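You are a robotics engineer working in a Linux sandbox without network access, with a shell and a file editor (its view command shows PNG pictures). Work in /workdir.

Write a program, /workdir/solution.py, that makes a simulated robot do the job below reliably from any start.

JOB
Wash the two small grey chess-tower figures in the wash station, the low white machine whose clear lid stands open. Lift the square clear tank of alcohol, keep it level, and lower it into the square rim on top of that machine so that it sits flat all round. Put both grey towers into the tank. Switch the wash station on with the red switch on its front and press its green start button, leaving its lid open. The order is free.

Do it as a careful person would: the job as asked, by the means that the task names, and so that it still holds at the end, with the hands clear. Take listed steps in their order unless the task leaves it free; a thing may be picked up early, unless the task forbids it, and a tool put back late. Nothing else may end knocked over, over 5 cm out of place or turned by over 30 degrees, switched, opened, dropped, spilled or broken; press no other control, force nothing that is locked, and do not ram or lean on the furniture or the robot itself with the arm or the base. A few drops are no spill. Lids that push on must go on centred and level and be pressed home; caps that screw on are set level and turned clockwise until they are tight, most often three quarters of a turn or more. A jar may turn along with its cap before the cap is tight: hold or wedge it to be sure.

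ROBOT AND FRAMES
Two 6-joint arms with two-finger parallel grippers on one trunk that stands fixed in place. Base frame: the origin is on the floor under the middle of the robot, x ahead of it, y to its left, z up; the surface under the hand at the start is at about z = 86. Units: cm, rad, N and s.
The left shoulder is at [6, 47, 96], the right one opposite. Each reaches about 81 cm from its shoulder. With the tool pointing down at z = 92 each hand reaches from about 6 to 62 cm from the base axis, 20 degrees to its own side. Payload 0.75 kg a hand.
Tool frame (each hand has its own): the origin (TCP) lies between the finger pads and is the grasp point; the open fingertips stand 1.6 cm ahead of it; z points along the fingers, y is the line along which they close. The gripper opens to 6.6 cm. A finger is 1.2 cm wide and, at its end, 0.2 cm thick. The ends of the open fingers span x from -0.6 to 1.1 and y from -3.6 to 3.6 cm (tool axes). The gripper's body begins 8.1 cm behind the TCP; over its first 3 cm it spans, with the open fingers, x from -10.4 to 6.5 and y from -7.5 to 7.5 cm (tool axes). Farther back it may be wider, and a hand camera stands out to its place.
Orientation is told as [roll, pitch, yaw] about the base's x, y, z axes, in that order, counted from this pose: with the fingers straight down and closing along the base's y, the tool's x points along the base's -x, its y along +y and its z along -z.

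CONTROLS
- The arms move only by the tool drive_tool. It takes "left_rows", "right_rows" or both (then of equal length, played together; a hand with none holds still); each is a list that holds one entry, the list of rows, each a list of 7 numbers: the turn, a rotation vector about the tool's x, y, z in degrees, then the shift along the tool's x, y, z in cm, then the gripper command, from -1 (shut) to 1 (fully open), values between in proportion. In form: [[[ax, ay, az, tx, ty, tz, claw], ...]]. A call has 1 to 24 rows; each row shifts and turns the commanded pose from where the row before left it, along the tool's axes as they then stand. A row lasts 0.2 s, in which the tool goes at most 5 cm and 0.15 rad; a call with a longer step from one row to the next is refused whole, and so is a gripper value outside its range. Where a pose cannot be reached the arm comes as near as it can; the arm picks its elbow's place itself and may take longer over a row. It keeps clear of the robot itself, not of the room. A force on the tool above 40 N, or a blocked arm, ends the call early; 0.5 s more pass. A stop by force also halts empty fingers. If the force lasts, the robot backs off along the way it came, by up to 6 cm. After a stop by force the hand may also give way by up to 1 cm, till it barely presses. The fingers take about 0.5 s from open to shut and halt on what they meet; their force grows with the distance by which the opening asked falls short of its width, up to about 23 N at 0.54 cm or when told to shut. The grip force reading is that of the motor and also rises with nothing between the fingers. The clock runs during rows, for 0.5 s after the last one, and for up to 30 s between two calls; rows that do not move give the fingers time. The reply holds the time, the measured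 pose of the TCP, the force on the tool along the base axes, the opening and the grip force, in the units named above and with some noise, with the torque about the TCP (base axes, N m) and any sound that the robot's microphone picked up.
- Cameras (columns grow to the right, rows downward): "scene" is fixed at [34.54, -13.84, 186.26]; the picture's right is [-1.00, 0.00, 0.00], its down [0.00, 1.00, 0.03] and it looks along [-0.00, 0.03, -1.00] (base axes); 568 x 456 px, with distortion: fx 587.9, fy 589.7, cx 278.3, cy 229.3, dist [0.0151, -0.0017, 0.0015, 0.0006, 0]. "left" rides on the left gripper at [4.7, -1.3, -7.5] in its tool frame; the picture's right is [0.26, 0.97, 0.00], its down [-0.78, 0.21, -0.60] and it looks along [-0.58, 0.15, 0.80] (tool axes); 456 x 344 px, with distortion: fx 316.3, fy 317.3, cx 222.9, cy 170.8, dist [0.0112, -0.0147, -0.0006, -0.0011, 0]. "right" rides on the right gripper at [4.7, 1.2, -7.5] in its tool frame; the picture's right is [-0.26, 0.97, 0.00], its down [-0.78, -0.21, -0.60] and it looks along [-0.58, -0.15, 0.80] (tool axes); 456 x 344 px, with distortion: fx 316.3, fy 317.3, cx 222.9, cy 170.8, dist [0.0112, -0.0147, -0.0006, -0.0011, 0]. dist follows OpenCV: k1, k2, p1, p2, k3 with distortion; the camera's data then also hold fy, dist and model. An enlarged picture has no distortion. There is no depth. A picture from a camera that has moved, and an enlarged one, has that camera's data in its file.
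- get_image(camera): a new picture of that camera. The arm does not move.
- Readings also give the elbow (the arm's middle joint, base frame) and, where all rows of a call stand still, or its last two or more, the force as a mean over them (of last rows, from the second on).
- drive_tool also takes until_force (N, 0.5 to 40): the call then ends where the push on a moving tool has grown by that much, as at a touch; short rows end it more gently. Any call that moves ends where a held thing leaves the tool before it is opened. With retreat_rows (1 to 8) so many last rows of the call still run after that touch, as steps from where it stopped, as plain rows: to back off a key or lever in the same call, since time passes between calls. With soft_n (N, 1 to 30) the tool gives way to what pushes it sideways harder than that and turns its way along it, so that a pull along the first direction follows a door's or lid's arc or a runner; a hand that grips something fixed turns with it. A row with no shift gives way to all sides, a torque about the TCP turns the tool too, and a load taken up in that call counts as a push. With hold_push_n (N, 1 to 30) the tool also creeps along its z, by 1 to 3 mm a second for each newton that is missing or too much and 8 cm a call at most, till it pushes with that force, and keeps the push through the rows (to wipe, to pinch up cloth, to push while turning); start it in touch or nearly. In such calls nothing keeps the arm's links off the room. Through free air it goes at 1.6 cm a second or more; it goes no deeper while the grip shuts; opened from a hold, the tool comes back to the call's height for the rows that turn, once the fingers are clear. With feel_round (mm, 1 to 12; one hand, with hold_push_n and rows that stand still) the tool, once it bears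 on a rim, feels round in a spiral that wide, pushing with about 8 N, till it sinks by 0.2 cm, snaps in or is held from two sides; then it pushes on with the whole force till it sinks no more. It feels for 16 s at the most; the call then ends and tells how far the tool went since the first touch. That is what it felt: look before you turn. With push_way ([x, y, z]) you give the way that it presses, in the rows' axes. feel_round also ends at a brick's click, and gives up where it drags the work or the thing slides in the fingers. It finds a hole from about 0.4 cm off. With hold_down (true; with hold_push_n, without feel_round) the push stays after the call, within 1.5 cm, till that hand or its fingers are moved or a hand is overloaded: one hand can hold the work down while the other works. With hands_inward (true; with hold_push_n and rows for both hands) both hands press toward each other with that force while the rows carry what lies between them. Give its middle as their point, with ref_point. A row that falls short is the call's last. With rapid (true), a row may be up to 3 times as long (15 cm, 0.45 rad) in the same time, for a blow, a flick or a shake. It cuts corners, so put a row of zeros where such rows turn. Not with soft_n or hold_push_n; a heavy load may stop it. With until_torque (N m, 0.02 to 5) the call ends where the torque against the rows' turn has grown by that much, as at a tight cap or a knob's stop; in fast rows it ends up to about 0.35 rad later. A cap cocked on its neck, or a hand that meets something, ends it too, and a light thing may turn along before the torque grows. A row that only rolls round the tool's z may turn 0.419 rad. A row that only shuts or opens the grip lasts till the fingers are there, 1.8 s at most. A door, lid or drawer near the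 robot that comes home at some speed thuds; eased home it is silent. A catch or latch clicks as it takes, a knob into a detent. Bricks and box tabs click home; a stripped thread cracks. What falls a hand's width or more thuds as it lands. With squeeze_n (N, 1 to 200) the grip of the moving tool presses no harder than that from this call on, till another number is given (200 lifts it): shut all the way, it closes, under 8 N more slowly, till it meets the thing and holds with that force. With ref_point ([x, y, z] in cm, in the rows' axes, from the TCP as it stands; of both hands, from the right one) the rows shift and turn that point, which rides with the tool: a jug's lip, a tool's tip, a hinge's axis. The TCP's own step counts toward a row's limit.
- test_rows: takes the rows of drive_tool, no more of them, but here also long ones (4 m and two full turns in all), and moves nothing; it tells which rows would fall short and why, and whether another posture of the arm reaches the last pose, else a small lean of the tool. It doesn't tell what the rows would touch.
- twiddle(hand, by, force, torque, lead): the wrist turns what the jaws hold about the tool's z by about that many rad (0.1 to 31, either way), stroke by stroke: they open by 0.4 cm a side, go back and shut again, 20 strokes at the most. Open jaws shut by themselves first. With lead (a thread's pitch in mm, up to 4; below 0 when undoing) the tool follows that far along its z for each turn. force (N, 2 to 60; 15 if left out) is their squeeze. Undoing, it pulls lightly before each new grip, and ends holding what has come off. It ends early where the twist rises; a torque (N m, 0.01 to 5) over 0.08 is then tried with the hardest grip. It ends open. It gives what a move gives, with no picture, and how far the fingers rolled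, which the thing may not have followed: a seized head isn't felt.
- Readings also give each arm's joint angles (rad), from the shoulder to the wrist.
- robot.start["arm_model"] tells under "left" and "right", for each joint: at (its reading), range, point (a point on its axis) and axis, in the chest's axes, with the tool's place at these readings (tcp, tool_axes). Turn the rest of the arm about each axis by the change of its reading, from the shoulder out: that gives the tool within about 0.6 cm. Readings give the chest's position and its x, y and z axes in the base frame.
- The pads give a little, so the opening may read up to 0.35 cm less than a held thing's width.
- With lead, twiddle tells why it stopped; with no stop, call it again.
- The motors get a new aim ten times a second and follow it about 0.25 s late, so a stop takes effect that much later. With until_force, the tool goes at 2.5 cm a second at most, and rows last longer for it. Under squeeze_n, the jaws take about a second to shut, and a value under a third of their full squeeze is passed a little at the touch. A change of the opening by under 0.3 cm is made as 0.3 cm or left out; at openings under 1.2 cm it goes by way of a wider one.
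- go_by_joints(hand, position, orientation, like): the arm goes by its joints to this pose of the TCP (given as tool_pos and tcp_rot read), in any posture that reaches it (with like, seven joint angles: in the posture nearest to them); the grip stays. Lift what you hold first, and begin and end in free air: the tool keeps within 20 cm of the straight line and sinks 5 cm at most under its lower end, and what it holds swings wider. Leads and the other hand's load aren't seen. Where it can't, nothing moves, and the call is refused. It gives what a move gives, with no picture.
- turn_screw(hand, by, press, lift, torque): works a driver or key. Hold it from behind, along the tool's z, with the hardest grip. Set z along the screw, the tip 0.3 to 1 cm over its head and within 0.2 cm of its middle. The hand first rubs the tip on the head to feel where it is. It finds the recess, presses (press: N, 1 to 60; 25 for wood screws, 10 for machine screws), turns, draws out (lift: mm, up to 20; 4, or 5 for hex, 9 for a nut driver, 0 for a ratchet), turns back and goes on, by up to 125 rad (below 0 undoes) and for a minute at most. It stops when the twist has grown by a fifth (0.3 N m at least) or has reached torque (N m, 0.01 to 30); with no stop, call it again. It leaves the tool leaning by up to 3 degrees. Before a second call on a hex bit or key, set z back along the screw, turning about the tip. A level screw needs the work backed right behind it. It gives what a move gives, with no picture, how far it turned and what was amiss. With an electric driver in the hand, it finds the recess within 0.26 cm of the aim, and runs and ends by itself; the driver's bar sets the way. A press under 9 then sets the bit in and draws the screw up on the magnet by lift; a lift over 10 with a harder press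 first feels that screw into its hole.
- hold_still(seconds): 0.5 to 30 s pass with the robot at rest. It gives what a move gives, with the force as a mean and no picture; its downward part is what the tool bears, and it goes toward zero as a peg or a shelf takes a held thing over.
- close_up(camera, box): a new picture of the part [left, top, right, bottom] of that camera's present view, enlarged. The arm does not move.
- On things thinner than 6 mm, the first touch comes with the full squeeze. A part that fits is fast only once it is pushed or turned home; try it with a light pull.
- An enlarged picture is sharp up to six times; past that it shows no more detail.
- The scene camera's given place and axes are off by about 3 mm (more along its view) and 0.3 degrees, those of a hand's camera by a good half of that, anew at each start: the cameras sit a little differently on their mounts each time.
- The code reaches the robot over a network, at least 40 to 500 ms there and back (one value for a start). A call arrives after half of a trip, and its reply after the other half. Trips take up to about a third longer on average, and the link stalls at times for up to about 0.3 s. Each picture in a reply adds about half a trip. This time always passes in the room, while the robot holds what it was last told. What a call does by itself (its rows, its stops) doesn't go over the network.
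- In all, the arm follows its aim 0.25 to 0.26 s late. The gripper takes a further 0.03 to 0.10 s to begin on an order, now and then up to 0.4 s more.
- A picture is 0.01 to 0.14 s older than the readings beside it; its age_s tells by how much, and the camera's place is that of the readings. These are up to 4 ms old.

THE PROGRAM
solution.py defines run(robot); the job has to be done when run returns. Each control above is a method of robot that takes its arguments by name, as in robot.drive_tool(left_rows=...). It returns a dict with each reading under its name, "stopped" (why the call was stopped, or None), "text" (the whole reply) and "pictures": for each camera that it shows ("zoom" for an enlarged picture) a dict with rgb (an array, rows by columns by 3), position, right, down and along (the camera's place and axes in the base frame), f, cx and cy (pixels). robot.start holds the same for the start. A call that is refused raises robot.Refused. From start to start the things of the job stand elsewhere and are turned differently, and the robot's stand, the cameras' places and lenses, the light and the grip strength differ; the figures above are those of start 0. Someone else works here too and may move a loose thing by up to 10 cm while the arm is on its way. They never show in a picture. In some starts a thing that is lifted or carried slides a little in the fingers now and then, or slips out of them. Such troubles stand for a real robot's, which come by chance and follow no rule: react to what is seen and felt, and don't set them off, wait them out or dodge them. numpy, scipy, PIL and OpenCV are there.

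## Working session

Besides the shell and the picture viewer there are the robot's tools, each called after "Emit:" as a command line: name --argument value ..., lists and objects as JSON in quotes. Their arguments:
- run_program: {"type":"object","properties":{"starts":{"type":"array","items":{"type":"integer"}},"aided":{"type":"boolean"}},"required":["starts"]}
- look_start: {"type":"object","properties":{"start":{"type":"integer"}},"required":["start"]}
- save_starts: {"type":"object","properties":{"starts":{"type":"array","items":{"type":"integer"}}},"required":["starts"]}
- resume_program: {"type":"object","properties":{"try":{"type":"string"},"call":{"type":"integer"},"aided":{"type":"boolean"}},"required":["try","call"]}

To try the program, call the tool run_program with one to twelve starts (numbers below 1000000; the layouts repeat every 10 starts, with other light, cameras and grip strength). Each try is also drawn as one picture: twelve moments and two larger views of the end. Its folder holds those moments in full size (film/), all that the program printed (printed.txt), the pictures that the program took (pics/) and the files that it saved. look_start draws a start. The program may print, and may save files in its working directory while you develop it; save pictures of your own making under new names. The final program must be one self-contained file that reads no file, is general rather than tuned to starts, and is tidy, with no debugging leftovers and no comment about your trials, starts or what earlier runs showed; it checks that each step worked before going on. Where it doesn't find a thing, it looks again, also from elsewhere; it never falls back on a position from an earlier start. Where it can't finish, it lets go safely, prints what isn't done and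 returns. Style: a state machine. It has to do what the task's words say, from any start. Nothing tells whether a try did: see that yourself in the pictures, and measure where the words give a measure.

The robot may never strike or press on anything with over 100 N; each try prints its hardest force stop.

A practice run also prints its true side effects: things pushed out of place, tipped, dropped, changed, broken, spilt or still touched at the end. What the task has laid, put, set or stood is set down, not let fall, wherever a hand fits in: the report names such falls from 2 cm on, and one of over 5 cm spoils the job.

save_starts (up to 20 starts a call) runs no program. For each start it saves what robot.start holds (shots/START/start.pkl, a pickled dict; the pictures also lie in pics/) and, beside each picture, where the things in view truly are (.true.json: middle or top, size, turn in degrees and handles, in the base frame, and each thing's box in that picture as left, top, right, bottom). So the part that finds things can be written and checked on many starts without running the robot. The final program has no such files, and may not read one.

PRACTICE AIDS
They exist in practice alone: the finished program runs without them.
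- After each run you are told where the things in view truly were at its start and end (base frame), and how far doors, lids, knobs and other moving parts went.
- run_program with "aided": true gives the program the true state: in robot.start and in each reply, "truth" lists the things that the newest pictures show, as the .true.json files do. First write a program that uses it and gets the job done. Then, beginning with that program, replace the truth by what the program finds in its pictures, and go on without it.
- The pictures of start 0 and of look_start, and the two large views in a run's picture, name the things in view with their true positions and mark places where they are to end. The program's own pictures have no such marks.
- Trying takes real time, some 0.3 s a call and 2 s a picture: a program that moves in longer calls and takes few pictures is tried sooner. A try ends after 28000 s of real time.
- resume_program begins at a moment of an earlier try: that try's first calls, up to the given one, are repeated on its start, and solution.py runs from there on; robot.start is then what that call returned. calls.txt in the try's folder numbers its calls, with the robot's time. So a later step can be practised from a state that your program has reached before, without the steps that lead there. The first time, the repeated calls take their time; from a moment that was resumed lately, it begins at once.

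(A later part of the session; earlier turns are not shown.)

```bash
cd /workdir/dev; cat p_head.py p_geom.py p_arm.py
```

```text
from collections import Counter

import cv2
import numpy as np
from scipy.linalg import block_diag
from scipy.spatial.transform import Rotation

X, Y, Z = np.eye(3)


# ---------------------------------------------------------------- geometry

def unit(v):
    return v / np.linalg.norm(v, axis=-1, keepdims=True)


def turn(rotvec):
    """Rotation matrices of rotation vectors."""
    rotvec = np.asarray(rotvec, float)
    return Rotation.from_rotvec(rotvec.reshape(-1, 3)).as_matrix().reshape(rotvec.shape + (3,))


def about(axis, degrees):
    return turn(np.radians(degrees)[..., None] * axis)


def rotvec_of(matrix):
    return Rotation.from_matrix(matrix.reshape(-1, 3, 3)).as_rotvec().reshape(matrix.shape[:-1])


def rotated(R, v):
    return (R @ v[..., None])[..., 0]


def wrapped(angle, period):
    return (angle + period / 2) % period - period / 2


def grid(*axes):
    """All combinations of the given values, one per row."""
    return np.stack(np.meshgrid(*axes, indexing="ij"), -1).reshape(-1, len(axes)).astype(float)


class Pose:
    """A rigid frame, or an array of them: origin p (cm) and axes R (columns)."""

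    def __init__(self, p=(0, 0, 0), R=np.eye(3)):
        shape = np.broadcast_shapes(np.shape(p)[:-1], np.shape(R)[:-2])
        self.p = np.broadcast_to(p, shape + (3,)).astype(float)
        self.R = np.broadcast_to(R, shape + (3, 3)).astype(float)

    def __getitem__(self, index):
        return Pose(self.p[index], self.R[index])

    def __matmul__(self, other):
        return Pose(rotated(self.R, other.p) + self.p, self.R @ other.R)

    def __call__(self, points):
        turned = np.asarray(points, float) @ self.R.swapaxes(-1, -2)
        return turned + (self.p if np.ndim(points) == 1 else self.p[..., None, :])

    def inv(self):
        back = self.R.swapaxes(-1, -2)
        return Pose(-rotated(back, self.p), back)

    def shifted(self, by):
        return Pose(self.p + by, self.R)

    def nudged(self, x, pivot=None):
        """Turned by x[3:] about pivot (default: the origin) and shifted by x[:3], in the parent's axes."""
        pivot = self.p if pivot is None else pivot
        W = turn(x[..., 3:])
        return Pose(rotated(W, self.p - pivot) + pivot + x[..., :3], W @ self.R)

    def minus(self, other):
        """The nudge that takes other here."""
        return np.concatenate([self.p - other.p, rotvec_of(self.R @ other.R.swapaxes(-1, -2))], -1)

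    @property
    def yaw(self):
        return np.degrees(np.arctan2(self.R[..., 1, 0], self.R[..., 0, 0]))

    @property
    def tilt(self):
        return np.degrees(np.arccos(np.clip(self.R[..., 2, 2], -1, 1)))


class Box:
    """A box between two corners in the frame of pose."""

    def __init__(self, pose, low, high):
        self.pose, self.low, self.high = pose, np.array(low, float), np.array(high, float)

    def distance(self, points):
        """Negative inside."""
        local = self.pose.inv()(points)
        beyond = np.maximum(self.low - local, local - self.high)
        return np.linalg.norm(np.maximum(beyond, 0), axis=-1) + np.minimum(beyond.max(-1), 0)

    def corners(self):
        return self.pose(grid(*zip(self.low, self.high)))

    def skin(self, spacing):
        """Points spread over the faces."""
        points = grid(*(np.linspace(a, b, int(np.ceil((b - a) / spacing)) + 1) for a, b in zip(self.low, self.high)))
        return self.pose(points[((points == self.low) | (points == self.high)).any(1)])


class View:
    """A picture with its camera."""

    def __init__(self, picture):
        self.rgb = np.asarray(picture["rgb"], np.float32)
        axes = np.array([picture["right"], picture["down"], picture["along"]]).T
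        self.pose = Pose(picture["position"], Rotation.from_matrix(axes).as_matrix())
        self.f = np.array([picture["f"], picture.get("fy", picture["f"])])
        self.c = np.array([picture["cx"], picture["cy"]])
        self.dist = np.array(picture.get("dist", np.zeros(5)), float)
        self.size = np.array(self.rgb.shape[1::-1])
        self.free = np.ones(self.rgb.shape[:2], np.uint8)

    def distort(self, n):
        k1, k2, p1, p2, _ = self.dist
        x, y = n[..., 0], n[..., 1]
        r = np.minimum(x * x + y * y, 1.5)
        g = 1 + k1 * r + k2 * r * r
        return np.stack([x * g + 2 * p1 * x * y + p2 * (r + 2 * x * x),
                         y * g + p1 * (r + 2 * y * y) + 2 * p2 * x * y], -1)

    def pixels(self, local):
        """Pixels of points given in the camera's own axes."""
        n = np.clip(local[..., :2] / np.maximum(local[..., 2:], 0.3), -20, 20)
        return self.distort(n) * self.f + self.c

    def project(self, points):
        return self.pixels(self.pose.inv()(points))

    def rays(self, pixels):
        n = (np.asarray(pixels, float) - self.c) / self.f
        n = 2 * n - self.distort(n)
        return unit(np.concatenate([n, np.ones_like(n[..., :1])], -1)) @ self.pose.R.T

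    def on_plane(self, pixels, z):
        d = self.rays(pixels)
        return self.pose.p + d * (z - self.pose.p[2]) / d[..., 2:]

    def sample(self, image, pixels, outside=0):
        flat = np.asarray(pixels, np.float32).reshape(-1, 1, 2)
        columns = 1024
        padded = np.resize(flat, (-(-len(flat) // columns) * columns, 1, 2)).reshape(-1, columns, 2)
        values = cv2.remap(image, padded, None, cv2.INTER_LINEAR, borderValue=outside)
        return values.reshape(-1, *image.shape[2:])[:len(flat)].reshape(pixels.shape[:-1] + image.shape[2:])

    def sees(self, pixels):
        return self.sample(self.free, pixels) > 0

    def scale_at(self, point):
        """Pixels per cm."""
        return self.f[0] / np.linalg.norm(point - self.pose.p)

    def box_round(self, points):
        pixels = self.project(points)
        low = np.clip(pixels.min(0), 0, self.size - 30)
        return [int(edge) for edge in (*low, *np.clip(pixels.max(0), low + 30, self.size))]

    def hide(self, points, margin=0):
        """Marks the outline of these points (base frame) as hidden."""
        hull = cv2.convexHull(np.int32(self.project(points)))
        cv2.fillConvexPoly(self.free, hull, 0)
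        if margin:
            cv2.polylines(self.free, [hull], True, 0, int(2 * margin))


def photo(robot, camera, box=None):
    reply = robot.close_up(camera=camera, box=box) if box else robot.get_image(camera=camera)
    return View(reply["pictures"]["zoom" if box else camera])


# ---------------------------------------------------------------- the arms

DOWN = np.diag([-1.0, 1.0, -1.0])
JOINTS = [0, 1, 3, 4, 5, 6]
FULL_GAP, FINGERTIP = 6.6, 1.6
HAND_PARTS = [Box(Pose(), (-3.0, -7.5, -11.0), (3.0, 7.5, -8.1)),      # the fingers' rail
              Box(Pose(), (-10.4, -2.5, -13.0), (-3.0, 2.5, -8.1)),    # the bracket
              Box(Pose(), (3.0, -2.5, -10.0), (6.5, 2.5, -7.0))]       # the camera
HAND_SKIN = np.vstack([part.skin(2.6) for part in HAND_PARTS])
LINK_RADIUS = 3.8
JOINT_PLAY = np.array([0.002, 0.013, 0.005, 0, 0.004, 0])       # rad by which friction holds each joint back
NOTHING = np.zeros((0, 3))


class Trouble(Exception):
    """A step could not be done as planned."""


def finger_points(gap, side):
    """Points on the edges of one finger (tool axes); it tapers from the rail to its tip."""
    s, x, y = grid(np.linspace(0, 1, 7), (-1, 1), (0, 1)).T
    return np.c_[0.25 * (1 - s) + x * (0.8 + 1.2 * s), side * (gap / 2 + y * (0.3 + 3.7 * s)), FINGERTIP - 8.6 * s]


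def hide_fingers(view, tool, gap):
    """Masks the fingers in a picture of their own hand's camera."""
    for side in (1, -1):
        points = finger_points(gap, side)
        view.hide(tool(np.vstack([points[points[:, 2] > -5], (1.5, side * (gap / 2 + 6), -1.5)])), 0.03 * view.f[0])


class Chain:
    """The kinematics of one arm: waist, shoulder, elbow and a three-joint wrist."""

    def __init__(self, start, side):
        model = start["arm_model"][side]
        chest = Pose(start["chest position"], Rotation.from_matrix(np.array(start["chest axes"]).T).as_matrix())
        self.rest = np.array(model["at"])[JOINTS]
        self.low, self.high = np.array(model["range"])[JOINTS].T
        self.points = chest(np.array(model["point"])[JOINTS])
        self.axes = unit(np.array(model["axis"])[JOINTS] @ chest.R.T)
        self.tool = chest @ Pose(model["tcp"], Rotation.from_matrix(np.array(model["tool_axes"]).T).as_matrix())
        self.shoulder, self.elbow, self.wrist = self.points[[1, 2, 4]]
        self.upper, self.fore = np.linalg.norm([self.elbow - self.shoulder, self.wrist - self.elbow], axis=1)

    def links(self, q):
        """How each link has moved from where the model shows it."""
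        frames = [Pose()]
        for k, (point, axis) in enumerate(zip(self.points, self.axes)):
            W = turn(axis * (q[..., k, None] - self.rest[k]))
            frames.append(frames[-1] @ Pose(point - W @ point, W))
        return frames[1:]

    def forward(self, q):
        return self.links(q)[-1] @ self.tool

    def bones(self, q):
        """Points along the middle of the links, from the shoulder to the hand."""
        links = self.links(q)
        return np.concatenate([links[1](np.linspace(self.shoulder, self.elbow, 6)),
                               links[2](np.linspace(self.elbow, self.wrist, 11)),
                               links[5](np.linspace(self.wrist, self.tool(-12 * Z), 4))], -2)

    def span(self, pose):
        """From the shoulder to the wrist."""
        return pose(self.tool.inv()(self.wrist)) - self.shoulder

    def slack(self, pose):
        """How far the arm is from being stretched straight."""
        return self.upper + self.fore - np.linalg.norm(self.span(pose), axis=-1)

    def bends(self, span):
        a, b, d = self.upper, self.fore, np.linalg.norm(span, axis=-1)
        at_shoulder = np.arccos(np.clip((a * a + d * d - b * b) / (2 * a * d), -1, 1))
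        at_elbow = np.arccos(np.clip((a * a + b * b - d * d) / (2 * a * b), -1, 1))
        heading, rise = np.arctan2(span[..., 1], span[..., 0]), np.arcsin(span[..., 2] / d)
        return np.stack([self.axes[0, 2] * heading, -rise - at_shoulder, -at_elbow], -1)

    def solve(self, pose):
        """Joint angles for a pose, with the elbow up."""
        q = np.broadcast_to(self.rest, pose.p.shape[:-1] + (6,)).copy()
        q[..., :3] += self.bends(self.span(pose)) - self.bends(self.wrist - self.shoulder)
        roll, pitch = self.axes[3:5]
        basis = np.c_[roll, pitch, np.cross(roll, pitch)]
        M = basis.T @ (self.links(q)[2].inv() @ pose @ self.tool.inv()).R @ turn(pitch * self.rest[4]) @ basis
        q[..., 3] += np.arctan2(M[..., 1, 0], -M[..., 2, 0])
        q[..., 4] = np.arccos(np.clip(M[..., 0, 0], -1, 1))
        q[..., 5] += np.arctan2(M[..., 0, 1], M[..., 0, 2])
        return wrapped(q, 2 * np.pi)

    def leeway(self, q):
        """How far (rad) the joints are from their ends, and the wrist from being straight."""
        return np.minimum(np.minimum(q - self.low, self.high - q).min(-1), q[..., 4] - 0.3)


def between(a, b, step, degrees):
    """Evenly spaced poses after a, up to b."""
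    d = b.minus(a)
    n = int(max(1, np.ceil(np.linalg.norm(d[:3]) / step), np.ceil(np.degrees(np.linalg.norm(d[3:])) / degrees)))
    return [a.nudged(d * k / n) for k in range(1, n + 1)]


class Drift:
    """The nudge from the motors' reading of the tool to its true pose, learnt from sightings: a Gaussian process
    over the arm's postures, made of offsets in the joints, the base and the tool, of sag, and of a local rest."""

    JOINT_DOUBT = np.radians([1, 1, 1.5, 4, 3, 2.5])
    LOCAL_DOUBT = np.diag(spread_of(0.35, 0.35, 1.2, 1.2) ** 2)
    LEAST_DOUBT = np.diag(spread_of(0.15, 0.15, 0.5, 0.5) ** 2)

    def __init__(self, chain):
        self.chain = chain
        self.postures, self.errors, self.doubts = [], [], []

    def causes(self, q):
        """A column for each cause: the nudge that a likely amount of it makes."""
        links = self.chain.links(q)
        tool = links[-1] @ self.chain.tool
        columns = []
        for link, point, axis, doubt in zip(links, self.chain.points, self.chain.axes, self.JOINT_DOUBT):
            axis = link.R @ axis
            columns.append(doubt * np.concatenate([np.cross(axis, tool.p - link(point)), axis], -1))
        columns += [0.5 * column * column[..., 2:3] for column in columns[1:3]]
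        shifts = [1.0 * axis + 0 * tool.p for axis in (X, Y, Z)] + [0.4 * tool.R[..., k] for k in range(3)]
        return np.stack(columns + [np.concatenate([shift, 0 * shift], -1) for shift in shifts], -1)

    def kinship(self, q):
        """The covariance of the error at q with those at the postures of the sightings."""
        apart = (q[..., None, :] - self.postures)[..., :5] / 0.45
        local = np.exp(-0.5 * (apart ** 2).sum(-1))[..., None, :, None] * self.LOCAL_DOUBT[:, None]
        return self.causes(q) @ self.seen_causes.T + local.reshape(*q.shape, -1)

    def learn(self, q, error, doubt):
        self.postures.append(q)
        self.errors.append(error)
        self.doubts.append(doubt + self.LEAST_DOUBT)
        postures = np.array(self.postures)
        self.seen_causes = np.vstack(self.causes(postures))
        self.weights = np.linalg.solve(np.vstack(self.kinship(postures)) + block_diag(*self.doubts), np.hstack(self.errors))

    def at(self, q):
        return self.kinship(q) @ self.weights if self.postures else 0 * q


class Arm:
    """One arm. Its methods take true poses in the base frame. reading, aim and command are in the motors' terms;
    the command leads the aim by the joints' play."""

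    def __init__(self, robot, side, room):
        self.robot, self.side, self.room = robot, side, room
        self.chain = Chain(robot.start, side)
        self.drift = Drift(self.chain)
        self.opening = FULL_GAP
        self.load = NOTHING
        self.take(robot.start)
        self.aim, self.command, self.way = self.reading, self.reading, np.zeros(6)
        self.camera = View(robot.start["pictures"][side])
        self.camera.pose = self.reading.inv() @ self.camera.pose

    def take(self, reply):
        turned = Rotation.from_euler("xyz", reply[self.side + "_tcp_rot"]).as_matrix()
        self.reading = Pose(reply[self.side + "_tool_pos"], turned @ DOWN)
        self.q = np.array(reply[self.side + "_joint angles"])[JOINTS]
        self.gap = reply[self.side + "_finger_gap"]
        self.heard = str(reply.get("heard", ""))

    @property
    def pose(self):
        return self.reading.nudged(self.drift.at(self.q))

    def posture(self, poses):
        return self.chain.solve(poses.nudged(-self.drift.at(self.chain.solve(poses))))

    def look(self, points=None):
        """A picture of the hand's camera, enlarged round the points if there are any."""
        pose = self.pose
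        view = photo(self.robot, self.side, None if points is None else self.camera.box_round(pose.inv()(points)))
        view.pose = pose @ self.reading.inv() @ view.pose
        hide_fingers(view, pose, self.gap)
        return view

    def looking(self, eye, target, pixel=(225, 150)):
        """The tool's pose that puts the camera at eye, with the target at that pixel."""
        toward = unit(target - eye)
        R = Rotation.align_vectors([toward, unit(np.cross(Z, toward))], [self.camera.rays(pixel), Y], [np.inf, 1])[0]
        return Pose(eye - R.apply(self.camera.pose.p), R.as_matrix())

    def learn(self, known, fit):
        """Learns the drift from a fit, made about the TCP, of a thing whose pose is known."""
        self.drift.learn(self.q, (known @ fit.pose.inv() @ self.pose).minus(self.reading), fit.doubt)

    def hide(self, view):
        """Masks the arm in another camera's picture."""
        pose, bones = self.pose, self.chain.bones(self.q)
        for part in [part.corners() for part in HAND_PARTS] + [finger_points(self.gap, side) for side in (1, -1)]:
            view.hide(pose(part), 0.8 * view.scale_at(pose.p))
        for ends in zip(bones, bones[1:]):
            view.hide((np.array(ends)[:, None] + 4.5 * np.r_[np.eye(3), -np.eye(3)]).reshape(-1, 3))

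    def clearance(self, q, gap=None, ignore=()):
        """The least distance of the arm, the hand and its load from the room's things."""
        gap = max(self.opening, self.gap) if gap is None else gap
        error = self.drift.at(q)
        points = np.vstack([HAND_SKIN, finger_points(gap, 1), finger_points(gap, -1), self.load])
        hand = self.room.distance(self.chain.forward(q).nudged(error)(points), ignore).min(-1)
        links = self.room.distance(self.chain.bones(q) + 0.7 * error[..., None, :3], ignore).min(-1)
        return np.minimum(hand, links - LINK_RADIUS)

    def rows_to(self, aim):
        q = self.chain.solve(aim)
        self.way = np.clip(self.way + wrapped(q - self.chain.solve(self.aim), 2 * np.pi) / 0.001, -1, 1)
        self.aim = aim
        lead = self.chain.forward(q + JOINT_PLAY * self.way).minus(self.chain.forward(q))
        claw = float(np.clip(2 * self.opening / FULL_GAP - 1, -1, 1))
        rows = []
        for command in between(self.command, aim.nudged(lead), 4.8, 8.4):
            step, self.command = self.command.inv() @ command, command
            rows.append([*np.degrees(rotvec_of(step.R)).tolist(), *step.p.tolist(), claw])
        return rows

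    def drive(self, aims):
        """Goes through the aims. Tells whether it got to the last."""
        rows = [row for aim in aims for row in self.rows_to(aim)]
        for first in range(0, len(rows), 24):
            reply = self.robot.drive_tool(**{self.side + "_rows": [rows[first:first + 24]]})
            self.take(reply)
            if reply["stopped"] or "out of reach" in reply["text"]:
                self.aim, self.command, self.way = self.reading, self.reading, np.zeros(6)
                self.take(self.robot.hold_still(seconds=0.5))
                return False
        return True

    def push(self, nudge, step=1.0, degrees=3.0):
        """Moves the command on a straight line, by a nudge or a shift."""
        nudge = np.r_[nudge, np.zeros(6 - len(nudge))]
        return self.drive(between(self.aim, self.aim.nudged(nudge), step, degrees))

    def miss(self, goal):
        return np.linalg.norm(goal.minus(self.pose) * [1, 1, 0.7, 10, 10, 10])

    def reach(self, goal, within=0.2, tries=4, **pace):
        """Goes straight to goal and makes up for the soft joints' lag. Tells whether it came near."""
        for _ in range(tries):
            if self.miss(goal) < within or not self.push(goal.minus(self.pose), **pace):
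                break
        return self.miss(goal) < max(0.8, 2 * within)

    def back_off(self, distance):
        self.push(-distance * self.pose.R[:, 2], 1.5)

    def set_fingers(self, opening):
        self.opening = opening
        self.drive([self.aim] * 3)

    def route(self, goal):
        """Joint angles along the flattest arc to goal that keeps clear of the room."""
        a, b = self.chain.solve(self.aim), self.posture(goal)
        s = np.linspace(0, 1, 33)[:, None]
        bows = grid((0, -0.3, 0.3), (0, -0.15, -0.3, -0.5, -0.8), (0, -0.3, 0.3, 0.6), (0,), (0, -0.5), (0,))
        ends = self.clearance(np.array([a, b]))
        wanted = np.minimum(3.0, np.minimum(ends[0] + 8 * s[:, 0], ends[1] + 8 * (1 - s[:, 0])) - 0.2)
        best, best_spare = None, -np.inf
        for bow in sorted(bows, key=np.linalg.norm):
            q = np.clip(a + (b - a) * s + bow * np.sin(np.pi * s), self.chain.low + 0.03, self.chain.high - 0.03)
            slack = self.chain.slack(self.chain.forward(q))
            if slack.min() < min(slack[0], slack[-1], 8) - 0.5:
                continue
            spare = (self.clearance(q) - wanted).min()
            if spare > best_spare:
                best, best_spare = q, spare
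            if spare >= 0:
                break
        if best_spare < -1.5:
            raise Trouble(f"the {self.side} arm has no free way")
        return best

    def travel(self, goal):
        """Goes to goal through free air."""
        for _ in range(3):
            aims, last = [], self.aim
            poses = self.chain.forward(self.route(goal))
            for k in range(1, 33):
                ahead = poses[min(k + 1, 32)].minus(last)
                if k == 32 or np.linalg.norm(ahead[:3]) > 3.0 or np.linalg.norm(ahead[3:]) > 0.13:
                    aims += between(last, poses[k], 3.0, 7.5)
                    last = poses[k]
            if self.drive(aims):
                return
        raise Trouble(f"the {self.side} arm is held up on its way")
```

```bash
cd /workdir/dev; cat p_room.py p_station.py p_tank.py p_plan.py; cat build.py mkfault.py x_fault.py x_dbg.py
```

```text
# ---------------------------------------------------------------- the room

TABLE = 86.0
TANK_HALF, TANK_HEIGHT, TANK_GRID = 6.5, 10.0, 2.55
TANK = Box(Pose(), (-TANK_HALF, -TANK_HALF, 0), (TANK_HALF, TANK_HALF, TANK_HEIGHT))
TOWER = Box(Pose(), (-1.4, -1.4, 0), (1.4, 1.4, 5.3))


class Room:
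    """The things that the arms keep clear of, as named lists of boxes above the table."""

    def __init__(self):
        self.things = {}

    def distance(self, points, ignore=()):
        least = points[..., 2] - (-np.inf if "table" in ignore else TABLE)
        for name, boxes in self.things.items():
            for box in boxes * (name not in ignore):
                least = np.minimum(least, box.distance(points))
        return least

    def height_above(self, points):
        """How far the points can sink before one of them meets something."""
        drops = np.arange(0, 60, 0.25)
        return drops[(self.distance(points - drops[:, None, None] * Z).min(1) < 0).argmax()]

    def hide(self, view, *names):
        for name in names:
            for box in self.things.get(name, []):
                view.hide(box.corners())


def station_boxes(station):
    """The body, the rim and the controls."""
    return [Box(station, (-BODY_HALF, -BODY_HALF, -BODY_HEIGHT), (BODY_HALF, BODY_HALF, 0)),
            Box(station, (-RIM_OUT, -RIM_OUT, 0), (RIM_OUT, RIM_OUT, RIM_HEIGHT)),
            Box(station, (-12.4, -9, -4), (-BODY_HALF, 9, -2))]


def lid_boxes(station):
    return [Box(station, (BODY_HALF, -BODY_HALF, -BODY_HEIGHT), (25, BODY_HALF, 24))]


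def machine_boxes(body):
    """The body, the handle and the controls."""
    return [body, Box(body.pose, (-14, -4.5, 9.5), (-10, 4.5, 15.5)), Box(body.pose, (-12.4, -9.5, 2), (-10, 9.5, 4.2))]


def tank_boxes(tank):
    """The four walls."""
    return [Box(tank @ Pose(R=about(Z, 90 * k)), (TANK_HALF - 0.3, -TANK_HALF, 0), TANK.high) for k in range(4)]


# ---------------------------------------------------------------- the wash station
# Its frame: origin in the middle of the seat, x from front to back, z up.

BODY_HALF, BODY_HEIGHT = 10.5, 6.0
ROUND_RADIUS, ROUND_LEVEL = 1.55, -1.15
RIM_OUT, RIM_IN, RIM_HEIGHT = 7.08, 6.71, 1.2
PANEL_FRONT, PANEL_HALF, PANEL_TOP = 10.72, 9.68, -1.25
SIDES = [X, Y, -X, -Y]


def station_outline(eye):
    """The white body's outline as seen from eye."""
    def past_the_rim(points):
        crossing = points + (eye - points) * ((RIM_HEIGHT - points[:, 2]) / (eye[2] - points[:, 2]))[:, None]
        return np.abs(crossing[:, :2]).max(1) > RIM_OUT + 0.6

    edges = Edges()
    for out in SIDES:
        half = np.cross(Z, out) * (BODY_HALF - 1.6)
        if eye @ out < BODY_HALF:
            axis = out * (BODY_HALF - ROUND_RADIUS) + Z * ROUND_LEVEL
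            u, v = (eye - axis) @ out, (eye - axis) @ Z
            angle = np.arctan2(v, u) - np.arccos(ROUND_RADIUS / np.hypot(u, v))
            normal = out * np.cos(angle) + Z * np.sin(angle)
            edges.line(axis + ROUND_RADIUS * normal, half, -normal, keep=past_the_rim)
        elif out[0] < 0:
            edges.line(out * PANEL_FRONT + Z * PANEL_TOP, half, Z)
            for side in (Y, -Y) * int(-eye[0] - PANEL_FRONT > 0.25 * eye[2]):
                edges.line(out * PANEL_FRONT + side * PANEL_HALF + Z * (PANEL_TOP - 1.5), Z, side, 5)
    return edges


def station_edges(eye):
    """The outline and the edges of the rim's bright top."""
    edges = station_outline(eye)
    for out in SIDES:
        half = np.cross(Z, out) * (RIM_IN - 0.5)
        outside = eye @ out > RIM_OUT
        if outside:
            edges.line(out * RIM_OUT + Z * RIM_HEIGHT, half, -out)
        if not outside or eye @ out - RIM_OUT < 0.7 * eye[2]:
            edges.line(out * RIM_IN + Z * RIM_HEIGHT, half, out)
    return edges


def whiteness(view):
    white = view.rgb[..., 1:].mean(2)
    return blurred(white / np.percentile(white, 98), 0.7)


def fit_station(view, guess, spread, pivot, scale=1.0):
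    rough = [Sight(view, np.log(view.rgb[..., 2] + 12), station_outline, 0.35)]
    fine = [Sight(view, whiteness(view), station_edges, 0.012)]
    return best_fit(rough, fine, guess, spread, pivot, scale * np.array([20, 12, 7, 4, 2.5]), (6, 4, 3, 2, 2))


def refit_station(view, station, tank):
    """From a camera whose place is nearly known, past the tank."""
    screen = Box(station.inv() @ tank, TANK.low, TANK.high)
    sight = Sight(view, whiteness(view), lambda eye: station_edges(eye).past(screen, eye), 0.008)
    return Fit([sight], station, station, spread_of(0.3, 0.3, 0.6, 0.6), view.pose.p, (10, 7, 4, 3, 3))


# ---------------------------------------------------------------- the tank over the rim

TANK_ROUND = 0.75
FULL_LEVEL = 7.35       # of the liquid, with the towers in it


def on_liquid(pose):
    """The level frame in which the liquid's surface keeps its place."""
    return Pose(pose(LIQUID_LEVEL * Z) - LIQUID_LEVEL * Z, about(Z, pose.yaw))


def far_liquid_edges(eye):
    edges = Edges()
    for out in SIDES:
        if eye @ out < 0:
            edges.line(out * LIQUID_HALF + Z * FULL_LEVEL, np.cross(Z, out) * (LIQUID_HALF - 0.7), Z, 16)
    return edges


def tank_feet(eye):
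    """The lower edges of the walls that face the eye."""
    edges = Edges()
    for out in SIDES:
        if eye @ out > TANK_HALF + 2:
            edges.line(out * TANK_HALF, np.cross(Z, out) * (TANK_HALF - 0.8), -Z)
    return edges


def tank_uprights(eye):
    """The rounded upright edges that bound the tank's outline."""
    edges = Edges()
    for side in (1, -1):
        axes = square(TANK_HALF - TANK_ROUND, 3.6, 1)
        outs = side * unit(np.cross(Z, axes - eye))
        k = ((axes * outs).sum(1)).argmax()
        edges.line(axes[k] + TANK_ROUND * outs[k], 3.2 * Z, outs[k], 30)
    return edges


def unlike_tank(view, tank):
    """From 0 where the picture has the filled tank's grey to 1 where it differs."""
    pixels = view.project(tank(grid(*[np.linspace(-5, 5, 7)] * 2, (4, 5.5, 7))))
    pixels = pixels[view.sees(pixels)]
    light, warm = np.log(blurred(view.rgb[..., 1], 0.8) + 8), warmth(view, 1.0)
    light, warm = (image - np.median(view.sample(image, pixels)) for image in (light, warm))
    return np.clip(np.hypot(light / 0.45, warm / 0.22), 0.3, 1)


def fit_tank_over_rim(view, guess, spread):
    light = np.log(blurred(view.rgb.mean(2), 0.6) + 8)
    colour, unlike = np.dstack([blurred(light, 0.6), 1.5 * warmth(view, 1.0)]), unlike_tank(view, guess)
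    rough = [Sight(view, unlike, tank_uprights, 0.5), Sight(view, unlike, far_liquid_edges, 0.5, on_liquid)]
    fine = [Sight(view, light, tank_feet, 0.025), Sight(view, colour, tank_uprights, 0.05),
            Sight(view, colour, far_liquid_edges, 0.05, on_liquid)]
    return best_fit(rough, fine, guess, spread, guess(5 * Z), (12, 7, 4), (12, 8, 6, 4, 3, 3), 0.92)


def sight_tank_over_rim(view, station, guess, spread, holder):
    """The tank's pose, measured against the station in the same picture, or None. The holder arm may be in the way."""
    fit = refit_station(view, station, guess)
    if fit.share < 0.5:
        return None
    view.pose = station @ fit.pose.inv() @ view.pose
    holder.hide(view)
    for side in (90, 180):
        view.hide(Box(station @ Pose(R=about(Z, side)), (RIM_IN, -RIM_OUT, 0), (RIM_OUT, RIM_OUT, RIM_HEIGHT)).corners())
    fit = fit_tank_over_rim(view, guess, spread)
    return fit.pose if fit.share > 0.55 else None


# ---------------------------------------------------------------- choosing grasps

TOWER_HOVER, TANK_HOVER = Pose((1.7, 0, -5.5)), Pose((0, 0, -8))
ROUND_TOWER, OFF_TOWER, ROUND_WALL = 5.4, 3.8, 2.8      # openings of the fingers
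WALL_GRIP = (0, 6.35, 6.5)
CARRY_HEIGHT, ARRIVAL_HEIGHT = 5.5, 4.4                 # of the tank's bottom above the seat
BEYOND, DIP = 0.7, 3.0                                  # cm and degrees, each way, for feeling into the rim
DROOP = 7.3                                             # degrees by which the tank sinks in the fingers


def leaning(heading, lean, bank=0):
    """Tool axes with the fingers pointing lean degrees off straight down toward heading, and banked sideways."""
    return about(Z, heading) @ about(X, bank) @ about(Y, -lean) @ DOWN


def comfort(arm, poses, gap, ignore=(), slack_wanted=7):
    """A mark for each pose: 0 where the arm is at ease and clear of the room, below -50 where it will not do."""
    q = arm.posture(poses)
    slack, leeway = arm.chain.slack(poses.nudged(-arm.drift.at(q))), arm.chain.leeway(q)
    mark = -0.2 * np.maximum(slack_wanted - slack, 0) ** 2 - 20 * np.maximum(0.15 - leeway, 0) - 0.3 * np.abs(q[..., 3])
    usable = (slack > 2.5) & (leeway > 0.05)
    clearance = np.zeros(usable.shape)
    clearance[usable] = arm.clearance(q[usable], gap, ignore) if usable.any() else 0
    return mark - 2 * np.maximum(2.2 - clearance, 0) ** 2 - 100 * (clearance <= 0)


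def best_of(mark, what):
    if mark.max() < -50:
        raise Trouble(f"no way to {what}")
    return mark.argmax()


class Pick:
    """The best grasp of a tower that stands or lies, among these leans and banks of the hand."""

    def __init__(self, arm, tower, leans, banks):
        if tower.tilt < 45:
            heading, lean, bank = grid(np.arange(-180, 180, 10), leans, banks).T
            poses = Pose(tower(4.5 * Z), leaning(heading, lean, bank))
        else:
            along = np.degrees(np.arctan2(tower.R[1, 2], tower.R[0, 2]))
            heading, lean, bank = grid(along + grid((0, 180), (-12, 0, 12)).sum(1), np.clip(leans, -10, 30), (0, -15, 15)).T
            poses = Pose(tower(2.5 * Z), leaning(heading, lean, bank)) @ Pose(-0.7 * Z)
        mark = np.minimum(comfort(arm, poses, ROUND_TOWER, ["table", "target"]),
                          comfort(arm, poses @ TOWER_HOVER, FULL_GAP, ["target"]))
        mark -= 0.02 * np.abs(lean - 5) + 0.06 * np.abs(bank) + 3 * np.abs(poses.R[:, :, 1] @ tower.R[:, 2]) * (tower.tilt > 45)
        k = mark.argmax()
        self.arm, self.mark, self.pose, self.lean, self.bank = arm, mark[k], poses[k], lean[k], bank[k]
        self.height = self.pose.p[2] - TABLE

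    def over(self, spots, headings, reliefs):
        """Tool poses that set the tower on the spots, tipped by the reliefs at the most, and a mark for that."""
        k, heading, relief = grid(np.arange(len(spots)), headings, reliefs).T
        poses = Pose(spots[k.astype(int)] + self.height * Z, leaning(heading, self.lean + relief, self.bank / 2))
        return poses, -0.06 * np.abs(relief)


def plan_relay(pick, taker, station, front):
    """Where the tower goes on the table, so that the other arm can take it."""
    spots = station(grid(np.arange(front + 3, -BODY_HALF - 4.5, 1.5), np.arange(-12, 21, 2), (-BODY_HEIGHT,)))
    poses, mark = pick.over(spots, np.arange(-110, 1, 15), (-8, 0, 8))
    heading = np.degrees(np.arctan2(*(poses.p - taker.chain.shoulder)[:, 1::-1].T))
    mark += comfort(pick.arm, poses, ROUND_TOWER, ["table"])
    mark += 2 * comfort(taker, Pose(poses.p, leaning(heading, 10)), FULL_GAP, ["table"])
    return poses[best_of(mark, "pass the tower on")]


def plan_dunk(pick, tank):
    """Where the tower goes in the tank: on the wire grid, away from the side walls by which the tank is lifted."""
    spots = tank(grid((2.8, 2.3, -2.3, -2.8), (0,), (TANK_GRID + 0.3,)))
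    poses, mark = pick.over(spots, tank.yaw + np.array([0, -15, 15]), (-16, -8, 0, 8))
    if tank.p[2] > TABLE + 3:
        spots = tank(grid((2.8, 0, -2.8), (2.8, 0, -2.8), TANK_GRID + np.array([0.3, 1.5])))
        poses, mark = pick.over(spots, np.arange(0, 91, 15), (-8, 0, 8))
    mark += np.minimum(comfort(pick.arm, poses, OFF_TOWER), comfort(pick.arm, poses.shifted(10 * Z), OFF_TOWER))
    print('mark',mark.max())
    return poses[best_of(mark + 0.02 * (poses.p - tank.p) @ tank.R[:, 0], "reach into the tank")]


def plan_wall_grip(arm, tank, station):
    """The tool's pose in the tank's frame, and the tank's pose on the seat."""
    wall, way, lean, quarter = grid(np.arange(4) * 90, (0, 180), (10, 16, 23, 30), np.arange(4) * 90).T
    grips = Pose(R=about(Z, wall)) @ Pose(WALL_GRIP, leaning(way, lean))
    seats = station @ Pose(R=about(Z, quarter))
    first, last = tank @ grips, seats @ grips
    swing = wrapped(seats.yaw - tank.yaw, 360)
    mark = np.min([comfort(arm, poses, gap, ["tank"], slack) for poses, gap, slack in (
        (first, ROUND_WALL, 9), (first @ TANK_HOVER, FULL_GAP, 6), (first.shifted(12 * Z), 0, 9),
        (last, ROUND_WALL, 10), (last.shifted(ARRIVAL_HEIGHT * Z), 0, 10))], 0)
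    unwinds = np.abs(arm.posture(last)[:, 5] - arm.posture(first)[:, 5]) > 2.6
    k = best_of(mark - 0.04 * np.abs(lean - 16) - 0.004 * np.abs(swing) - 20 * unwinds, "carry the tank to the seat")
    return grips[k], seats[k]


def plan_carry(room, start, end):
    """The tank's poses from start to end, bowed toward the robot where the lid or a machine is near."""
    s = np.linspace(0, 1, 37)[:, None]
    move = end.minus(start)
    ways = [start.nudged(move * s - bow * np.sin(np.pi * s) * np.r_[X, 0, 0, 0]) for bow in (0, 2, 4, 7)]
    spare = [min(room.distance(way(TANK.skin(2))).min(), 2.0) for way in ways]
    return ways[np.argmax(spare)]
"""build.py [clean] [extra files]: writes ../solution.py"""
import sys,re
parts='head geom edge station arm room scene tank panel plan job'.split()
s=''.join(open(f'/workdir/dev/p_{p}.py').read() for p in parts)
if 'clean' not in sys.argv:
    job=open('/workdir/dev/p_job.py').read()
    states=[m for m in 'recover finish orient survey_towers fetch_tower relay_tower dunk_tower survey_tank grip_tank lift_tank carry_tank seat_tank release_tank regrip_tank switch_on press_start calibrate_arms'.split() if f'def {m}(' in job]
    s+=f'\nSTATES={states}\n'+open('/workdir/dev/x_dbg.py').read()+''.join(open(f).read() for f in sys.argv[1:] if f.endswith('.py'))
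open('/workdir/solution.py','w').write(s);compile(s,'solution','exec');print(len(s.split('\n')),'lines')
"""mkfault.py start=fault ...: builds solution.py with injected faults, keyed by the scene camera's place"""
import sys,glob,pickle,os
T={}
for a in sys.argv[1:]:
    s,f=a.split('=');p=glob.glob(f'/workdir/runs/*_start{s}/log.pkl')
    st=pickle.load(open(sorted(p)[-1],'rb'))['start'];T[round(float(st['pictures']['scene']['position'][0]),2)]=f.split('+')
open('/tmp/x_f.py','w').write(f'\nFAULT_TABLE={T}\n'+open('/workdir/dev/x_fault.py').read());os.system('python /workdir/dev/build.py /tmp/x_f.py')
FAULTS = []
def main(robot):
    FAULTS.extend(FAULT_TABLE.get(round(float(robot.start['pictures']['scene']['position'][0]), 2), []))
    print('faults', FAULTS); Job(robot).run()
def fault(prefix):
    for f in FAULTS:
        if f.startswith(prefix): return f
_bs = Job.beyond_seat
def beyond_seat(s, h):
    p = _bs(s, h)
    return p.shifted((0.3, 1.3, 0)) if fault('off') else p
Job.beyond_seat = beyond_seat
_seated = Job.seated
def seated(s):
    r = _seated(s); f = fault('off'); note('    seated', r)
    if f: FAULTS.remove(f); return r or f == 'offrelease'
    return r
Job.seated = seated
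_get = Spy.__getattr__
def getattr_(s, name):
    call = _get(s, name)
    def g(**kw):
        for tag, key in (('dunk_tower', 'drop'), ('relay_tower', 'relaydrop'), ('lift_tank', 'slide')):
            f = fault(key)
            if f and s.tag == tag and name == 'drive_tool':
                FAULTS.remove(f); rows = list(kw.values())[0][0]; k = int(len(rows) * float(f[len(key):]))
                for r in rows[k:k + (1 if key == 'slide' else 2)]: r[6] = -0.72 if key == 'slide' else 0.2
                print('injected', f, k, len(rows))
        return call(**kw)
    return g
Spy.__getattr__ = getattr_


# ================================================================ development wrapper
import pickle, sys, io, traceback, time
np.set_printoptions(precision=2, suppress=True, linewidth=200)
LOG, OUT, BRIEF, FITS = [], [], [], []
def note(*a):
    OUT.append(' '.join(str(x) for x in a) + '\n')
def print(*a):
    note('>>>', *a); BRIEF.append(' '.join(str(x) for x in a)[:160] + '\n')
class Spy:
    def __init__(s, robot):
        s.robot = robot; s.start = robot.start; s.Refused = robot.Refused; s.tag = ''; s.last = robot.start; s.known = {}; s.n = 0; s.pics = 0
        s.truth = {}; s.see(robot.start)
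    def see(s, r):
        for t in r.get('truth', []):
            s.truth[t['name']] = t
            if not any(w in t['name'] for w in ('wash', 'tower')): continue
            now = (t.get('centre'), t.get('tilt'), t.get('yaw') if 'tank' in t['name'] or t['name'] == 'wash station' else 0, t.get('now'))
            if s.known.get(t['name']) != now and (t['name'] in s.known or 'station ' not in t['name']): note('     *', s.n, t['name'], now)
            s.known[t['name']] = now
    def __getattr__(s, name):
        def call(**kw):
            r = getattr(s.robot, name)(**kw); s.n += 1
            if 'left_tool_pos' in r: s.last = {k: v for k, v in r.items() if k not in ('pictures', 'truth')}
            LOG.append(dict(tag=s.tag, call=name, kw=kw, r=r, last=s.last, n=s.n))
            ex = [l for l in r['text'].split('\n') if l and not l.startswith(('t:', 'left_', 'right_', 'chest', 'right joints', 'left joints', 'stops so far'))]
            if name == 'drive_tool' and (ex or r['stopped']):
                note('   !', s.n, s.tag, r['t'], r['stopped'], ex)
                if r['stopped'] or 'click' not in str(ex): BRIEF.append(f"! {s.n} {s.tag} {r['stopped']} {ex}"[:170] + '\n')
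            if r.get('pictures'): s.pics += 1; s.see(r)
            return r
        return call
SPY = None
def overlay(fit, txt):
    view = fit.sights[0].view
    im = np.uint8(np.clip(view.rgb[:, :, ::-1] * np.where(view.free, 1.15, .7)[..., None], 0, 255)).copy()
    px = np.vstack([view.project(g.frame(fit.pose)(g.found.points)) for g in fit.sights])
    for u, h, v in zip(px, fit.hit, fit.visible):
        if v: cv2.circle(im, tuple(np.int32(u * 16).tolist()), 16, (0, 200, 0) if h else (0, 0, 255), -1, cv2.LINE_AA, 4)
    cv2.putText(im, txt, (3, im.shape[0] - 6), 0, .5, (0, 255, 255), 1)
    FITS.append((SPY.n, txt, cv2.imencode('.jpg', im, [1, 88])[1]))
def watch_fit(name):
    f = globals()[name]
    def g(view, guess, *a, **k):
        fit = f(view, guess, *a, **k); d = fit.pose.minus(guess)
        if name != 'fit_tower' or guess.tilt < 45 or fit.share > .55:
            note('   ', SPY.n, name, '%.2f/%d' % (fit.share, fit.visible.sum()), 'at', fit.pose.p, 'moved', d[:3], np.degrees(d[3:]).round(1))
            overlay(fit, '%d %s %.2f/%d' % (SPY.n, name[4:], fit.share, fit.visible.sum()))
        return fit
    globals()[name] = g
for name in 'fit_station refit_station fit_tank fit_tower fit_tank_over_rim fit_panel'.split(): watch_fit(name)
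def watch(owner, name, after):
    f = getattr(owner, name) if owner else globals()[name]
    def g(*a, **k):
        r = f(*a, **k); after(r, *a, **k); return r
    g.__name__ = name
    if owner: setattr(owner, name, g)
    else: globals()[name] = g
def arm_note(what):
    def after(r, a, *args, **k):
        e = a.reading.minus(a.aim); L = SPY.last
        extra = 'miss %s' % args[0].minus(a.pose)[:3] if what == 'reach' else ''
        note('   ', SPY.n, a.side[0], what, r if r is not None else '', 'at', a.pose.p, extra, 'lag', e[:3].round(1), 'F', L[a.side + '_contact_force'], 'gap', a.gap, 'slack %.0f' % a.chain.slack(a.reading), 'clear %.1f' % a.clearance(a.q))
    return after
for name in ('reach', 'travel', 'set_fingers'): watch(Arm, name, arm_note(name))
_push = Arm.push
def push(a, *args, **k):
    r = _push(a, *args, **k)
    if sys._getframe(1).f_code.co_name != 'reach': arm_note('push')(r, a)
    return r
Arm.push = push
watch(Arm, 'learn', lambda r, a, *_: note('    drift', a.side, a.drift.at(a.q)[:3], np.degrees(a.drift.at(a.q)[3:]).round(1)))
watch(Pick, '__init__', lambda r, p, *_: note('    pick', p.arm.side, 'mark %.1f' % p.mark, 'lean', p.lean, 'bank', p.bank, 'heading %.0f' % wrapped(p.pose.yaw - 180, 360)))
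watch(None, 'towers_in_tank', lambda r, v, k: note('    in tank', [k.inv()(p)[:2] for p in r]))
watch(None, 'spot_towers', lambda r, *_, **k: note('    spots', [p[:2] for p in r]))
watch(None, 'find_machines', lambda r, v, s, f: note('    front', f, 'machines', [(s.inv()(m.pose.p)[:2], m.high[2]) for m in r]))
watch(None, 'plan_wall_grip', lambda r, *_: note('    grip', r[0].p, r[0].R[:, 2], 'seat yaw', r[1].yaw))
watch(None, 'changed_area', lambda r, *_: note('    changed', r))
watch(None, 'switch_slid', lambda r, *_: note('    slid', r))
watch(None, 'message', lambda r, *_: note('    text', r))
watch(Job, 'watch_tank', lambda r, j, *_: note('    tank over seat', j.station.inv()(r.p), np.degrees(r.minus(j.seat)[3:]).round(1), 'middle', r(5 * Z) - j.station.p))
def extra(r, j, g, s):
    j.overhead(round_about(j.station(6 * Z), 14))
    LOG[-2]['meta'] = dict(station=(j.station.p, j.station.R), guess=(g.p, g.R), spread=s, seen=(r.p, r.R), seat=(j.seat.p, j.seat.R), left=(j.left.pose.p, j.left.pose.R), right=(j.right.pose.p, j.right.pose.R))
watch(Job, 'watch_tank', extra)
def staged(name):
    f = getattr(Job, name)
    def g(self, *a):
        SPY.tag = name; note(name, 'call', SPY.n, 't', SPY.last.get('t')); return f(self, *a)
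    g.__name__ = name; setattr(Job, name, g)
for name in STATES: staged(name)
def run(robot):
    global SPY
    SPY = Spy(robot); t0 = time.process_time()
    try: main(SPY)
    except Exception: print(traceback.format_exc()[-160:]); note(traceback.format_exc())
    finally:
        if type(robot).__name__ != 'R': pickle.dump(dict(LOG=LOG, start=SPY.start), open('log.pkl', 'wb'))
        pickle.dump(FITS, open('fits.pkl', 'wb')); open('notes.txt', 'w').write(''.join(OUT))
        sys.stdout.write(''.join(BRIEF[:12]) + f"t {SPY.last.get('t')} calls {SPY.n} pics {SPY.pics} cpu {time.process_time()-t0:.0f}\n")
def main(robot): Job(robot).run()
```

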